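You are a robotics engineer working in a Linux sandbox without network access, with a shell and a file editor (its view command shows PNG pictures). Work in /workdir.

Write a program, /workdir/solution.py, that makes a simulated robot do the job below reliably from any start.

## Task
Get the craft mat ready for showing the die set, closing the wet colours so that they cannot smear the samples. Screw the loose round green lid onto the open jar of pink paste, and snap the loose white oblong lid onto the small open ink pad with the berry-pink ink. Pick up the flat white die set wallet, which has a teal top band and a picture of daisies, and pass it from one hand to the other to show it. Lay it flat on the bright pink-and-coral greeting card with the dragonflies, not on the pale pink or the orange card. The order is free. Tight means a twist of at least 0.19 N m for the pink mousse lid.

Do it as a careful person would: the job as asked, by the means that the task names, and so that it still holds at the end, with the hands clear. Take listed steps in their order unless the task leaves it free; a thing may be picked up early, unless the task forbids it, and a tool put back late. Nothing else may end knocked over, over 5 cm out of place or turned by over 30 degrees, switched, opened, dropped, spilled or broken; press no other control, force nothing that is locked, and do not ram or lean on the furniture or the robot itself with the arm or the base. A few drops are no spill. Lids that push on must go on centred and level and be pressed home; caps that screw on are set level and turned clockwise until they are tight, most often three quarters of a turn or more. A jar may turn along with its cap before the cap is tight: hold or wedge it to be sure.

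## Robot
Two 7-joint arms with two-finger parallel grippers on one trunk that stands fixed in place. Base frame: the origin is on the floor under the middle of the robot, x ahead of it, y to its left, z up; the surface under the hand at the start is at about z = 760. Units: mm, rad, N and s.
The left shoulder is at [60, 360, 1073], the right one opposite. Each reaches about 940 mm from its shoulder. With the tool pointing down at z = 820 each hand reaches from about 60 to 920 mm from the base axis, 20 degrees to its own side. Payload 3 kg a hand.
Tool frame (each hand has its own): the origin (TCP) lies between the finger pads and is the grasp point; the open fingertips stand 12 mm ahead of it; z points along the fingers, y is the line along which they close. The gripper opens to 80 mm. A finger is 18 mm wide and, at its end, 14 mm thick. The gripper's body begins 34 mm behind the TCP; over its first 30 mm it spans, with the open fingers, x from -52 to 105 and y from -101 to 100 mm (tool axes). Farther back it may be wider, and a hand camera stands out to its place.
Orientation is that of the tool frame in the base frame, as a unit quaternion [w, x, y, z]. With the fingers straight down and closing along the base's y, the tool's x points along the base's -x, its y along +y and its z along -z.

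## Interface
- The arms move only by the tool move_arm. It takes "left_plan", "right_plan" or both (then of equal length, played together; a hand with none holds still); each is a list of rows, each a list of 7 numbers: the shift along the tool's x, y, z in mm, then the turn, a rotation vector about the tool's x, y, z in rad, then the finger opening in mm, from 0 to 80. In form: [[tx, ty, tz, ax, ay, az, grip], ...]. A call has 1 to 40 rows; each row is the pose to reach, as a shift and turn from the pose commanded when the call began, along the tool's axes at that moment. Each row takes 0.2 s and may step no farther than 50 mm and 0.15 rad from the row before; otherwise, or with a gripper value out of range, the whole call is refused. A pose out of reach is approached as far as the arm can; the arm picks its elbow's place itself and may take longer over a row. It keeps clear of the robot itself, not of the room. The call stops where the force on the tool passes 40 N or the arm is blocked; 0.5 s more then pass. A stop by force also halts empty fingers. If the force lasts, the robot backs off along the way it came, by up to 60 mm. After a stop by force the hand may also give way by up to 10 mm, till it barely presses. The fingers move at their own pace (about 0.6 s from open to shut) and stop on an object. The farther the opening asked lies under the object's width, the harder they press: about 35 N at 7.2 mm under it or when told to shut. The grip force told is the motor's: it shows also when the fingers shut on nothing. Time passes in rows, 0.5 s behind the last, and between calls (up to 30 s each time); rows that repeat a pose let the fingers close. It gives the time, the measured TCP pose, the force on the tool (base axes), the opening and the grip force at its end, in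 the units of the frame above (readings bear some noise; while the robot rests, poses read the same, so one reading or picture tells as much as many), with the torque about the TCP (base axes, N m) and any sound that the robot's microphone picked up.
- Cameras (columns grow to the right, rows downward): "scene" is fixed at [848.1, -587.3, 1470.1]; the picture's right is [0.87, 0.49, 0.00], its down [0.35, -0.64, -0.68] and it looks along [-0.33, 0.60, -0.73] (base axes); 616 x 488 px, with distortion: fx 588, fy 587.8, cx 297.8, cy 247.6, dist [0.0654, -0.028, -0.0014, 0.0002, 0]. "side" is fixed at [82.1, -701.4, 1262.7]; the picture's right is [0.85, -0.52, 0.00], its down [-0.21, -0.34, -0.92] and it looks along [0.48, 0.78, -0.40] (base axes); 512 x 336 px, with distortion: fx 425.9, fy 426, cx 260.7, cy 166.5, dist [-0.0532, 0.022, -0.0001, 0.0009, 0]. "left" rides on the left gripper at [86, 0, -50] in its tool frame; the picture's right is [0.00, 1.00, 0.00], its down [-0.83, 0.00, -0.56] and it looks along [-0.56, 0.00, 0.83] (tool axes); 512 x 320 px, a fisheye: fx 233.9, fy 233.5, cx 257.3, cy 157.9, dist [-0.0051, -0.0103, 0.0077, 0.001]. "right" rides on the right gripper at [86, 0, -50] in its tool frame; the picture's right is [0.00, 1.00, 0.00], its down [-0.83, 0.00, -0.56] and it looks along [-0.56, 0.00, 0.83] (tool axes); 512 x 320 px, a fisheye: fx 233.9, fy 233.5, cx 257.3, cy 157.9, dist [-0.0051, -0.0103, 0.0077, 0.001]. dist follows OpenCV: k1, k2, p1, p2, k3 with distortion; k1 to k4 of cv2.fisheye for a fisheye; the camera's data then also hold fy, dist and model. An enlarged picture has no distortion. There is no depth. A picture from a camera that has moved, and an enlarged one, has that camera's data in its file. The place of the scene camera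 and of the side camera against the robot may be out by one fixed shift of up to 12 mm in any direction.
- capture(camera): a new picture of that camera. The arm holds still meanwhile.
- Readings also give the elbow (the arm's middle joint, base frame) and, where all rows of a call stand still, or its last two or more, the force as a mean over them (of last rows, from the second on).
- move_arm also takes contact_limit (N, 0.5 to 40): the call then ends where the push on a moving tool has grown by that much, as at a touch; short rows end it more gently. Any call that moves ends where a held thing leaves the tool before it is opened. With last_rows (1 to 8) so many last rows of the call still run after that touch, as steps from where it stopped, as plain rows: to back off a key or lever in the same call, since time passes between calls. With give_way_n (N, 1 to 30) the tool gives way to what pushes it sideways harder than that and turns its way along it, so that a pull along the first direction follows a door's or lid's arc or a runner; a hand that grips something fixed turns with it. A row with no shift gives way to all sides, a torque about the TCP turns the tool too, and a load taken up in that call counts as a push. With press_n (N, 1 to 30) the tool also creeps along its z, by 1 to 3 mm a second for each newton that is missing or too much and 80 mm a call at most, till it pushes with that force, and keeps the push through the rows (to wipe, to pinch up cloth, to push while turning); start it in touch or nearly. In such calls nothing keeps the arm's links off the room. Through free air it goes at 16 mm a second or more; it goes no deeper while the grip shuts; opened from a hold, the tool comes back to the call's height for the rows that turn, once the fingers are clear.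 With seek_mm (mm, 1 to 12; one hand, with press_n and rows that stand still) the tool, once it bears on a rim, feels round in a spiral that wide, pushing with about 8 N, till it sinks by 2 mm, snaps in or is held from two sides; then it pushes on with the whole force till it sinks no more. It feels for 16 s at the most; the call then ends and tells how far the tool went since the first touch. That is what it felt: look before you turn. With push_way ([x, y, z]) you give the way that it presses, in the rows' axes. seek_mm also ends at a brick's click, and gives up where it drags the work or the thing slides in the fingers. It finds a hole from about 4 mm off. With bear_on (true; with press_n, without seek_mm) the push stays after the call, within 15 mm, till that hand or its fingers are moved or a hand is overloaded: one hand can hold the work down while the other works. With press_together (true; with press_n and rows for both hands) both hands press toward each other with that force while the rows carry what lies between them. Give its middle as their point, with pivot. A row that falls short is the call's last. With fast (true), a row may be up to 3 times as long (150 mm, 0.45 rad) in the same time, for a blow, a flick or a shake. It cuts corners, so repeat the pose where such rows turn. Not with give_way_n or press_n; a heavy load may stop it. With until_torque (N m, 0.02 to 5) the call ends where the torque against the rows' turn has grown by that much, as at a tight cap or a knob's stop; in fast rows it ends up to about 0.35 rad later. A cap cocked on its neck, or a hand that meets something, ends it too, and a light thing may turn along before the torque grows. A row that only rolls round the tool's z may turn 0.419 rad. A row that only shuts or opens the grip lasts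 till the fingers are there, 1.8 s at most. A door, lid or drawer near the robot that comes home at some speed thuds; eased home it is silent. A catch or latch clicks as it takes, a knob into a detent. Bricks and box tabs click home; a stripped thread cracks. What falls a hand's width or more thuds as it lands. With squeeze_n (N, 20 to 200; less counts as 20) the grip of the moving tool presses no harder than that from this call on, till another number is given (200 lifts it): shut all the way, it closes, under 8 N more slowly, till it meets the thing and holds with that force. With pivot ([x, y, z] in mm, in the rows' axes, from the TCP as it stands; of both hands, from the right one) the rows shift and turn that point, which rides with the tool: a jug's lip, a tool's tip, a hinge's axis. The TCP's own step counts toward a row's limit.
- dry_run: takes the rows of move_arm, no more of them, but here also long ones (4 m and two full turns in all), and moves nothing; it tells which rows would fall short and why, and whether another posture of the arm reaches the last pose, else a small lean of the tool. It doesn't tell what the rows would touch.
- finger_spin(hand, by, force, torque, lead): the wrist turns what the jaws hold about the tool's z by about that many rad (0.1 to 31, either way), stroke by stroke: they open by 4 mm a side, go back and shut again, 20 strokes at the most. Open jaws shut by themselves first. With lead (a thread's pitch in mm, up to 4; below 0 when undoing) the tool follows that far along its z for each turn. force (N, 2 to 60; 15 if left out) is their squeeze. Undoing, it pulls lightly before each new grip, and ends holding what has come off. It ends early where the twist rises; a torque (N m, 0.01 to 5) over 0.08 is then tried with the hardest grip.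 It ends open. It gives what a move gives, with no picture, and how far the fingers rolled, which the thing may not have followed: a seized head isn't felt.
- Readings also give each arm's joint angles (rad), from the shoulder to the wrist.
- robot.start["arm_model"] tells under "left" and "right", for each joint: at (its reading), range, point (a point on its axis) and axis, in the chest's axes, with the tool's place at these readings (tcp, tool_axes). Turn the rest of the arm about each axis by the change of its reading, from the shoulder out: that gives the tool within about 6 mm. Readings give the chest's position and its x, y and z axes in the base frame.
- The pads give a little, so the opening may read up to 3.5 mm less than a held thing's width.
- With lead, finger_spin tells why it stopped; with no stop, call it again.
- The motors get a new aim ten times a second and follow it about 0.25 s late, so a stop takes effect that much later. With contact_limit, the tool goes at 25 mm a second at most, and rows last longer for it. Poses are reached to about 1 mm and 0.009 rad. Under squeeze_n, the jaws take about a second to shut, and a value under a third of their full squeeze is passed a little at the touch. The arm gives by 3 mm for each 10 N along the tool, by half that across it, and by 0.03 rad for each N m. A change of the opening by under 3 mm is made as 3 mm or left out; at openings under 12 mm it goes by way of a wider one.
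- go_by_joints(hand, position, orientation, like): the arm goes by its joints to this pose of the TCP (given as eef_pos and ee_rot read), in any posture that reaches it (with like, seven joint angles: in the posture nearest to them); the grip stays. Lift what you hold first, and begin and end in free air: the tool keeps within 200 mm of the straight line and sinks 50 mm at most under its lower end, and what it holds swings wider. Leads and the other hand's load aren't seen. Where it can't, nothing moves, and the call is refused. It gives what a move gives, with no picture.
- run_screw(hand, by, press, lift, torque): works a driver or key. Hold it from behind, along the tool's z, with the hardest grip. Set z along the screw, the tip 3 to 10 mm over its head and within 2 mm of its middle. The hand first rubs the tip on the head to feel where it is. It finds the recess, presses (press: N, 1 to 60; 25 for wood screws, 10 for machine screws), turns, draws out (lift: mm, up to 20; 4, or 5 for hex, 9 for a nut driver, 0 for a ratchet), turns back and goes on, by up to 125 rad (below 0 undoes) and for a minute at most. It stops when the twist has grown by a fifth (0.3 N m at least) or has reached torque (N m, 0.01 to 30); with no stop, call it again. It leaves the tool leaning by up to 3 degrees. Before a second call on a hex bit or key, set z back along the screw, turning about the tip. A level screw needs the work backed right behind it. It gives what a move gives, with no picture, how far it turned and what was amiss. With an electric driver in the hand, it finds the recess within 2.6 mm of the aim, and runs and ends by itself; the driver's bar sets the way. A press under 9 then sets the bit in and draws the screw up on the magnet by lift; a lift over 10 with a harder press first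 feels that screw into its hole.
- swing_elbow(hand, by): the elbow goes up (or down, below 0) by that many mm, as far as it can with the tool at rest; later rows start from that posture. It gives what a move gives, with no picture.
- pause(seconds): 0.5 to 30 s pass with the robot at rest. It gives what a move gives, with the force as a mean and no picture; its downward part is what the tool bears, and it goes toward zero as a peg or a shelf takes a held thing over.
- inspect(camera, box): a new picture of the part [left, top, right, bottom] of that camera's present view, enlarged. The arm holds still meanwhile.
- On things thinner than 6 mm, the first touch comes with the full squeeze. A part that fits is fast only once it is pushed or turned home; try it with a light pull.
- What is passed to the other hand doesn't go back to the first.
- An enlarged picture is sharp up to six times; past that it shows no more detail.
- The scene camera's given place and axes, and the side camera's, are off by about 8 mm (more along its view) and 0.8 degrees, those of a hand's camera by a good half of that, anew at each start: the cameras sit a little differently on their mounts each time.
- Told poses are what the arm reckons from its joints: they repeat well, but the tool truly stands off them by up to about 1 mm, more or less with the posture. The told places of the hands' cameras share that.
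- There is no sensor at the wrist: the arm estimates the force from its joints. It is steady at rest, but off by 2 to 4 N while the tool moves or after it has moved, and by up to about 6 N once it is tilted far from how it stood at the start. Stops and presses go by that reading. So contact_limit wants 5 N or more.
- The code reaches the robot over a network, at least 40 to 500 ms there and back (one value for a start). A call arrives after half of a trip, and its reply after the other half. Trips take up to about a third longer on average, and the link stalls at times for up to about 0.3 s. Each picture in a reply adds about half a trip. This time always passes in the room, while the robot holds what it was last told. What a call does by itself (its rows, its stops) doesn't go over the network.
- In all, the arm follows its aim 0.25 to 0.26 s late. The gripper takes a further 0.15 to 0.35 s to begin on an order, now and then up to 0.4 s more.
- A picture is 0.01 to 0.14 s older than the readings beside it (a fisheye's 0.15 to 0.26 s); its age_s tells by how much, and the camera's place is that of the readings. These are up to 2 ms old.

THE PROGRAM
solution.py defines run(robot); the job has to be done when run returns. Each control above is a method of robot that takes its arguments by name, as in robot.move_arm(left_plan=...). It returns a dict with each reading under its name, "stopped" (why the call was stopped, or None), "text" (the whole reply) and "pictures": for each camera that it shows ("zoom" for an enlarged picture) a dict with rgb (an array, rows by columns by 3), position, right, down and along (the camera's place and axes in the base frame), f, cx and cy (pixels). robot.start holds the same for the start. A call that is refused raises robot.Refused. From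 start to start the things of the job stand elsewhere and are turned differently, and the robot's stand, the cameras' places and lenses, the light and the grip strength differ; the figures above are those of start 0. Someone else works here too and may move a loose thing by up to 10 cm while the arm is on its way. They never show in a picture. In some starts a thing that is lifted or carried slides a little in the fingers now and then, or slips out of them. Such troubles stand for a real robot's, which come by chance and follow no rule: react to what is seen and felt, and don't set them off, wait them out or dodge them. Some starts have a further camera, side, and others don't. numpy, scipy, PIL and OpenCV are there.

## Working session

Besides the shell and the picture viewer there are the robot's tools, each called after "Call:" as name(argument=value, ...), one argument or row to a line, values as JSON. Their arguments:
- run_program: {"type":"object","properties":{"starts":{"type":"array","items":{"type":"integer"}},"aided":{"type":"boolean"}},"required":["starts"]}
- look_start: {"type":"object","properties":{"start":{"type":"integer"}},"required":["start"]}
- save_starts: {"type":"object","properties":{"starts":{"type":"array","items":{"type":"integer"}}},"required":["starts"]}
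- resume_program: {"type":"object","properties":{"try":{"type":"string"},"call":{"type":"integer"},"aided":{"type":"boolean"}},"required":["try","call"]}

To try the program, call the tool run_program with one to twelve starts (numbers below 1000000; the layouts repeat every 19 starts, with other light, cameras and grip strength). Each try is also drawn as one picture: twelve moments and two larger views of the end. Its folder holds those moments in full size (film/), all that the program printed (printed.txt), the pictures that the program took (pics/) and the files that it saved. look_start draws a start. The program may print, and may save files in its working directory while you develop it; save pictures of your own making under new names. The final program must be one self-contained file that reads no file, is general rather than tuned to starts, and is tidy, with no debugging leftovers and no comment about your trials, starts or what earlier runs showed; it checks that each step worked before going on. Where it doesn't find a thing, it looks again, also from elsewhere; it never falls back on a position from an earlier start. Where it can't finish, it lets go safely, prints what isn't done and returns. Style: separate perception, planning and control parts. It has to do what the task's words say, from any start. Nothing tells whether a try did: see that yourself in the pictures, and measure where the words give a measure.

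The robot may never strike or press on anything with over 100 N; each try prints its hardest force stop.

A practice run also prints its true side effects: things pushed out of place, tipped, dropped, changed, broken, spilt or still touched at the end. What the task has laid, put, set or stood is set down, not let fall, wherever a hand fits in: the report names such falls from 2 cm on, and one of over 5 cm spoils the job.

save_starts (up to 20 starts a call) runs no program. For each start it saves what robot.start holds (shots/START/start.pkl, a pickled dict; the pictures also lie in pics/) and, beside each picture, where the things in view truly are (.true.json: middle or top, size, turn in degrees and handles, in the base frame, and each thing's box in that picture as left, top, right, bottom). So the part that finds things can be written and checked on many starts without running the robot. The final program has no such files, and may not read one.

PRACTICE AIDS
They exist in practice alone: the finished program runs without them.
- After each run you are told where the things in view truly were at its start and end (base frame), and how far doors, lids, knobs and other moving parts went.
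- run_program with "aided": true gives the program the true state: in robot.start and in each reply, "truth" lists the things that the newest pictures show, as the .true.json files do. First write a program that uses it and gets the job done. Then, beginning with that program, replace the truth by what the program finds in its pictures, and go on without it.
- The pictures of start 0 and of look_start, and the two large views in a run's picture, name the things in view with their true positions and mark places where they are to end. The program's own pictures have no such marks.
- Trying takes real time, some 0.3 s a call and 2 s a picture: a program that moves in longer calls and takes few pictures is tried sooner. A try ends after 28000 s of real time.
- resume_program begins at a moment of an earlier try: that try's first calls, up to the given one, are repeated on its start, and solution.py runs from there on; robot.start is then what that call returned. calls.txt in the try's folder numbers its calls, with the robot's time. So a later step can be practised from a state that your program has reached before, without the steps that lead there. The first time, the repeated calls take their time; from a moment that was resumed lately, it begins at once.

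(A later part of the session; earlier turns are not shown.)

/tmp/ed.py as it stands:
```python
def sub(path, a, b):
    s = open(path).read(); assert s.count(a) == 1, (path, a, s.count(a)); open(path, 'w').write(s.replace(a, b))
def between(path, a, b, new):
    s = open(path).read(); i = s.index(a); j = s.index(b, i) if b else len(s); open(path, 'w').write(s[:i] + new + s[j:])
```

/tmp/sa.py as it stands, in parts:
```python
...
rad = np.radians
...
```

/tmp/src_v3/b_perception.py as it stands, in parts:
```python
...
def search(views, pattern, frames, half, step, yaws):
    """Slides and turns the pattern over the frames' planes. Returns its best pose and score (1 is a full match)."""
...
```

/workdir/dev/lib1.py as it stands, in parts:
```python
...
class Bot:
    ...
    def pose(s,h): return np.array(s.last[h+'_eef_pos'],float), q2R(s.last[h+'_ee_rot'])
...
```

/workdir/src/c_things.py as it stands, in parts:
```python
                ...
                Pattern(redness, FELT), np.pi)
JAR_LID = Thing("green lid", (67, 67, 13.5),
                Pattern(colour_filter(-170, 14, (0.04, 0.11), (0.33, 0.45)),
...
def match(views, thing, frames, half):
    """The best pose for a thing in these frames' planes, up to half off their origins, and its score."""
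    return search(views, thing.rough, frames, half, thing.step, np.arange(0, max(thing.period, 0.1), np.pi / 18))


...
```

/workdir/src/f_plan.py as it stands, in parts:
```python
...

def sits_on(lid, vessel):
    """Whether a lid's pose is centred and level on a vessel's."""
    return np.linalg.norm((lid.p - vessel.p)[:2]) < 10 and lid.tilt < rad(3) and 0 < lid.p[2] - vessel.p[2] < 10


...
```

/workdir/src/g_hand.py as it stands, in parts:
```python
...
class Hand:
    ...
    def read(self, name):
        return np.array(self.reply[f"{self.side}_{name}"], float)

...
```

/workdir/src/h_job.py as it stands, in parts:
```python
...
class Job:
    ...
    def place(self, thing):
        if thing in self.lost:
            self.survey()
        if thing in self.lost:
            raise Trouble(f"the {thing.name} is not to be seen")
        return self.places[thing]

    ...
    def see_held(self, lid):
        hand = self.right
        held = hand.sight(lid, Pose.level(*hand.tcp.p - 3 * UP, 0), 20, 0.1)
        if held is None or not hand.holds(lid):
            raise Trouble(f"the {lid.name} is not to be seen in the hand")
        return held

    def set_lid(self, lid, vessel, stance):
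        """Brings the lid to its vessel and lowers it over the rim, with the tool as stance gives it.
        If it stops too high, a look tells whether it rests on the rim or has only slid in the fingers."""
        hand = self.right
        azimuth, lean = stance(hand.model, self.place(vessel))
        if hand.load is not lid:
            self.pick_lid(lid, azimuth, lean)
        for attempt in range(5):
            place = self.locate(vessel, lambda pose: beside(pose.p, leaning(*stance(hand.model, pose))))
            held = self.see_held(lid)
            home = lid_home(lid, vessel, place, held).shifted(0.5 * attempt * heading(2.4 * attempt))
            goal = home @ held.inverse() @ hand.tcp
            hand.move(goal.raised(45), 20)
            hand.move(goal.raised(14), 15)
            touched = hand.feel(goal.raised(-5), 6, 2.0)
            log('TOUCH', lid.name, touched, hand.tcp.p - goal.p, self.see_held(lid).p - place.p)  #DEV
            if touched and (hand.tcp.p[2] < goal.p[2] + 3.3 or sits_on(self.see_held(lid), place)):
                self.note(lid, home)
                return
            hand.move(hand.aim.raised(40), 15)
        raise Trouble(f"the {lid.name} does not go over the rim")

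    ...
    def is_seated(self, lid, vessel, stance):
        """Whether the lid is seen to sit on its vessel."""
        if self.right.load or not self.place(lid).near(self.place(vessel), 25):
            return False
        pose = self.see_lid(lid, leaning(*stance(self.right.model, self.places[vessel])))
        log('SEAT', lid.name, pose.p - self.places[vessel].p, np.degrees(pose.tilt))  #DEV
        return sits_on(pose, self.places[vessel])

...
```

```bash
cd /workdir; for f in runs/0{19,23,24,25,26,27}_*/log.txt; do grep -A8 "TOUCH green" $f | grep -E "TOUCH green|SEAT|LID" | head -2 | cut -c12-70 | tr '\n' ' ' | sed "s|^|$(basename $(dirname $f)) |"; echo; done | grep TOUCH | awk '{print}' | sed 's/TOUCH green lid//;s/green lid//' | sort -t']' -k1 | awk -F'[][]' '{n=split($2,a," "); if (a[n]>0.8) print}'; grep -h "SEAT green" runs/0{23,24,25,26,27}_*/log.txt | awk -F'[][]' '{n=split($2,a," "); print a[n]}' | sort -n | tr '\n' ' '
```

```text
019_start114  True [-0.33 -0.28  2.79] 
019_start115  True [-0.19  0.17  1.9 ] 
019_start116  True [0.41 0.34 2.6 ] 
019_start117  True [-0.17  0.19  2.34] 
023_start129  True [ 0.52 -0.1   1.63] SEAT  [1.65 0.91 6.31] 0.32178471038363987 
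027_start241  True [-0.15  0.73  4.56] 
6.25 6.31 6.33 6.5 6.57 6.58 6.72 6.76 6.8 6.82 6.86 6.87 6.88 6.98 7.03 7.03 7.06 7.2 7.4 7.5 7.56 7.73 
```

```bash
cd /workdir; for r in 019_start114 019_start117 023_start129; do grep -B6 -A6 "TOUCH green" runs/$r/log.txt | cut -c1-175; echo; done
```

```text
 63  105.2   measure open jar 0.56 <[ 787.6 -202.9  801.4] yaw -0.4 tilt 0.0> | true [786.0, -202.0, 784.0] 152.0 0 [766.0, 802.0]
 64  105.2   find green lid 0.85 [ 736.08 -221.34  861.5 ]
 65  105.2   measure green lid 1.0 <[ 736.3 -221.1  862.7] yaw 157.6 tilt 0.2> | true [734.0, -220.0, 854.0] -112.0 0 [848.0, 861.0]
 66  107.1     . r <[ 786.7 -202.   855.3] yaw 22.4 tilt 155.1> miss 1.0 0.004 w 68.0 30.2 F [-1.3  2.6  1.7]   
 67  108.4     . r <[ 787.4 -201.8  824.8] yaw 22.5 tilt 155.1> miss 0.3 0.003 w 68.0 30.3 F [-0.9  2.7  2. ]   
 68  110.8     . r <[ 787.  -202.2  813.8] yaw 22.5 tilt 155.1> miss 7.8 0.003 w 68.0 30.5 F [0.  1.6 1.4] contact_limit=6 STOP stopped in row 9 (right hand): the force on the
 68  110.8 TOUCH green lid True [-0.33 -0.28  2.79]
 69  113.6     . r <[ 788.4 -200.8  813.1] yaw -32.4 tilt 155.1> miss 1.5 0.005 w 68.0 29.9 F [-0.4 -0.1 11.7] press_n=10  
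 70  115.4     . r <[ 788.8 -201.2  813.1] yaw -32.3 tilt 155.2> miss 1.5 0.006 w 79.9 0.1 F [-0.2  2.1  1.4]   
 71  116.8     . r <[ 787.8 -202.4  858.4] yaw -32.3 tilt 155.2> miss 5.4 0.006 w 79.9 0.1 F [-0.3  2.   2.6]   
 72  117.5     . r <[ 788.4 -201.4  864.3] yaw -32.5 tilt 155.4> miss 1.0 0.007 w 79.9 0.1 F [1.6 1.  0.1]   
 73  118.3     . r <[ 788.4 -201.6  890.4] yaw -32.7 tilt 155.3> miss 0.8 0.006 w 79.9 0.1 F [-0.3  1.5  1.8]   
 74  120.5     . r <[ 787.9 -201.5  890.6] yaw 22.2 tilt 155.0> miss 1.5 0.003 w 79.9 0.0 F [-0.4  3.4  3.6]   

 63  119.0   measure open jar 0.65 <[ 770.3 -224.4  798.8] yaw -0.0 tilt 0.0> | true [771.0, -224.0, 784.0] 90.0 0 [766.0, 802.0]
 64  119.0   find green lid 0.86 [ 720.3  -243.32  862.8 ]
 65  119.0   measure green lid 0.99 <[ 719.1 -244.2  863.2] yaw 155.8 tilt 0.3> | true [720.0, -243.0, 857.0] -114.0 0 [850.0, 864.0]
 66  122.3     . r <[ 769.9 -222.9  853.8] yaw 20.9 tilt 154.9> miss 0.8 0.003 w 67.8 34.4 F [ 0.2 -0.8 -1.5]   
 67  123.6     . r <[ 769.7 -223.5  823.6] yaw 20.9 tilt 154.8> miss 0.6 0.005 w 67.8 34.0 F [0.5 0.5 1.1]   
 68  126.3     . r <[ 769.9 -223.4  811.5] yaw 20.9 tilt 154.8> miss 7.3 0.005 w 67.8 33.8 F [-0.1 -0.2  0.8] contact_limit=6 STOP stopped in row 10 (right hand): the force on
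 68  126.3 TOUCH green lid True [-0.17  0.19  2.34]
 69  129.4     . r <[ 771.9 -223.   811. ] yaw -34.0 tilt 154.7> miss 1.3 0.004 w 67.8 34.7 F [-1.7 -0.9 10.3] press_n=10  
 70  131.3     . r <[ 771.7 -223.   811.1] yaw -33.9 tilt 155.0> miss 1.1 0.005 w 80.0 0.0 F [-1.5  1.2  0.8]   
 71  132.9     . r <[ 770.5 -223.5  855.7] yaw -33.8 tilt 154.9> miss 5.8 0.006 w 80.0 0.0 F [-0.9 -0.8 -0.4]   
 72  133.9     . r <[ 771.  -223.7  861.3] yaw -34.2 tilt 154.9> miss 0.3 0.009 w 80.0 0.1 F [0.  0.4 0.8]   
 73  134.9     . r <[ 771.2 -223.7  888.5] yaw -34.0 tilt 154.9> miss 1.6 0.008 w 80.0 0.0 F [-2.1 -0.1 -0.5]   
 74  136.0     . r <[ 771.3 -223.4  890.6] yaw -34.4 tilt 154.8> miss 0.8 0.006 w 80.0 0.1 F [-2.2 -0.1  0.6]   

 64  106.4   measure open jar 0.91 <[ 888.2 -106.7  803. ] yaw 1.2 tilt 0.0>
 65  106.4   find green lid 0.88 [ 846.68 -143.12  863.  ]
 66  106.4   measure green lid 0.99 <[ 847.2 -144.   864.5] yaw -2.9 tilt 0.1>
 67  109.5     . r <[ 887.7 -106.3  857. ] yaw 42.2 tilt 150.0> miss 0.4 0.003 w 68.1 23.5 F [-0.6 -3.1  2. ] q [-0.1  1.3  0.6  0.9 -0.5  0.6 -3.5]   
 68  111.0     . r <[ 887.3 -106.2  826.2] yaw 42.3 tilt 150.0> miss 0.4 0.003 w 67.3 22.3 F [-1.9 -1.1  0.5] q [-0.   1.3  0.6  0.9 -0.5  0.6 -3.5]   
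 69  113.5     . r <[ 888.1 -106.   813.8] yaw 42.2 tilt 149.9> miss 6.6 0.003 w 67.3 22.1 F [-0.5 -1.7  1.6] q [-0.   1.4  0.6  0.9 -0.5  0.6 -3.5] contact_limit=6 STOP stopp
 69  113.5 TOUCH green lid True [ 0.52 -0.1   1.63]
 70  115.0     . r <[ 888.1 -106.   813.8] yaw 42.2 tilt 149.9> miss 0.0 0.0 w 79.9 0.1 F [-0.8 -1.6  1.1] q [-0.   1.4  0.6  0.9 -0.5  0.6 -3.5]   
 71  116.3     . r <[ 887.9 -105.9  843.1] yaw 42.2 tilt 150.0> miss 0.7 0.002 w 79.9 0.1 F [ 0.1 -2.1 -0.2] q [-0.1  1.3  0.6  0.9 -0.5  0.6 -3.5]   
 72  117.5     . r <[ 887.6 -105.7  860.1] yaw 42.2 tilt 149.9> miss 1.2 0.004 w 79.9 0.0 F [ 0.6 -2.1  1.1] q [-0.1  1.3  0.6  0.9 -0.5  0.6 -3.5]   
 73  117.5   find green lid 0.93 [ 890.48 -104.43  809.71]
 74  117.5   measure green lid 0.99 <[ 889.8 -105.8  809.3] yaw 168.8 tilt 0.3>
 74  117.5 SEAT green lid [1.65 0.91 6.31] 0.32178471038363987
```

```bash
cd /workdir; grep -h "measure open jar" runs/0{20,21,22,23,24,25,26,27}_*/log.txt | sed 's/.*measure open jar //' | python3 -c "
import sys,re
for l in sys.stdin:
    m=re.match(r'(\S+) <\[(.*?)\]',l); p=[float(x) for x in m[2].split()]; t=re.search(r'true \[(.*?)\]',l)
    print(m[1], round(p[2]-802,1), [round(p[i]-float(t[1].split(',')[i]),1) for i in (0,1)] if t else '', end=' | ')
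"; diff <(sed -n '/def pink_or_glare/,/^def redness/p' /tmp/src_v1/b_perception.py) <(sed -n '/def pink_or_glare/,/^def redness/p' src/b_perception.py) | head -20
```

```text
0.85 0.7 [0.0, -1.8] | 0.87 -1.0 [-0.9, -0.1] | 0.82 -0.1  | 0.98 0.1  | 0.98 -0.6  | 1.0 -0.3  | 0.87 -0.4  | 0.9 0.0  | 0.99 -0.1  | 0.91 1.0  | 0.92 -0.9 [0.6, -0.6] | 1.0 0.1 [0.7, -0.4] | 0.96 0.5 [0.2, -1.4] | 0.97 0.3 [0.2, -1.2] | 0.98 -0.6 [-0.3, -0.6] | 0.93 -0.3 [0.0, -1.6] | 0.95 -0.1 [0.2, -1.7] | 0.98 -0.8 [-0.7, -2.3] | 0.29 -0.4 [-2.5, -8.3] | 0.91 0.5 [-0.6, -0.4] | 0.63 1.3 [-0.5, 1.1] | 0.97 0.6 [0.7, -0.8] | 0.9 0.3 [0.0, -1.1] | 0.28 -0.2 [-2.6, -8.4] | 0.97 -0.1 [-0.1, 0.0] | 0.98 1.0 [0.1, -1.4] | 0.99 0.4 [0.4, -1.3] | 0.88 0.1 [0.5, 0.2] | 1.0 -1.5 [-0.4, 0.3] | 0.92 0.1 [0.0, -1.1] | 0.99 -0.6 [-0.3, -0.8] | 0.89 0.0 [-0.7, -2.1] | 0a1,9
> def pink_or_glare(rgb):
>     """Passes what is faintly pink, unless it is too dark to tell, and what glare has whitened."""
>     level = cv2.GaussianBlur(rgb.mean(axis=-1), None, 0.6)
>     bright = np.percentile(level, 95)
>     pink = colour_filter(0, 60, (0.0, 0.07))(rgb) * np.interp(level, [40, 70], [0, 1])
>     return np.float32(np.maximum(pink, np.interp(level, [bright, bright + 25], [0, 1])))
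> 
> 
> def redness(rgb):grep: runs/020_*/log.txt: No such file or directory
grep: runs/022_*/log.txt: No such file or directory
```

```bash
cd /workdir; python3 - <<'E'
exec(open('/tmp/ed.py').read())
between('src/f_plan.py','def sits_on(','\n\n# =====','''def sits_on(lid, pose, place):
    """Whether a lid in this pose is centred, level and over the rim of the vessel at that place."""
    shift = pose.p - place.p
    return np.linalg.norm(shift[:2]) < 10 and pose.tilt < rad(3) and 0 < shift[2] < lid.size[2] - 2.5
''')
sub('src/h_job.py','sits_on(self.see_held(lid), place)','sits_on(lid, self.see_held(lid), place)')
sub('src/h_job.py','sits_on(pose, self.places[vessel])','sits_on(lid, pose, self.places[vessel])')
E
bash dev/build.sh; cp -r src /tmp/src_v4
```

```text
(no output)
```

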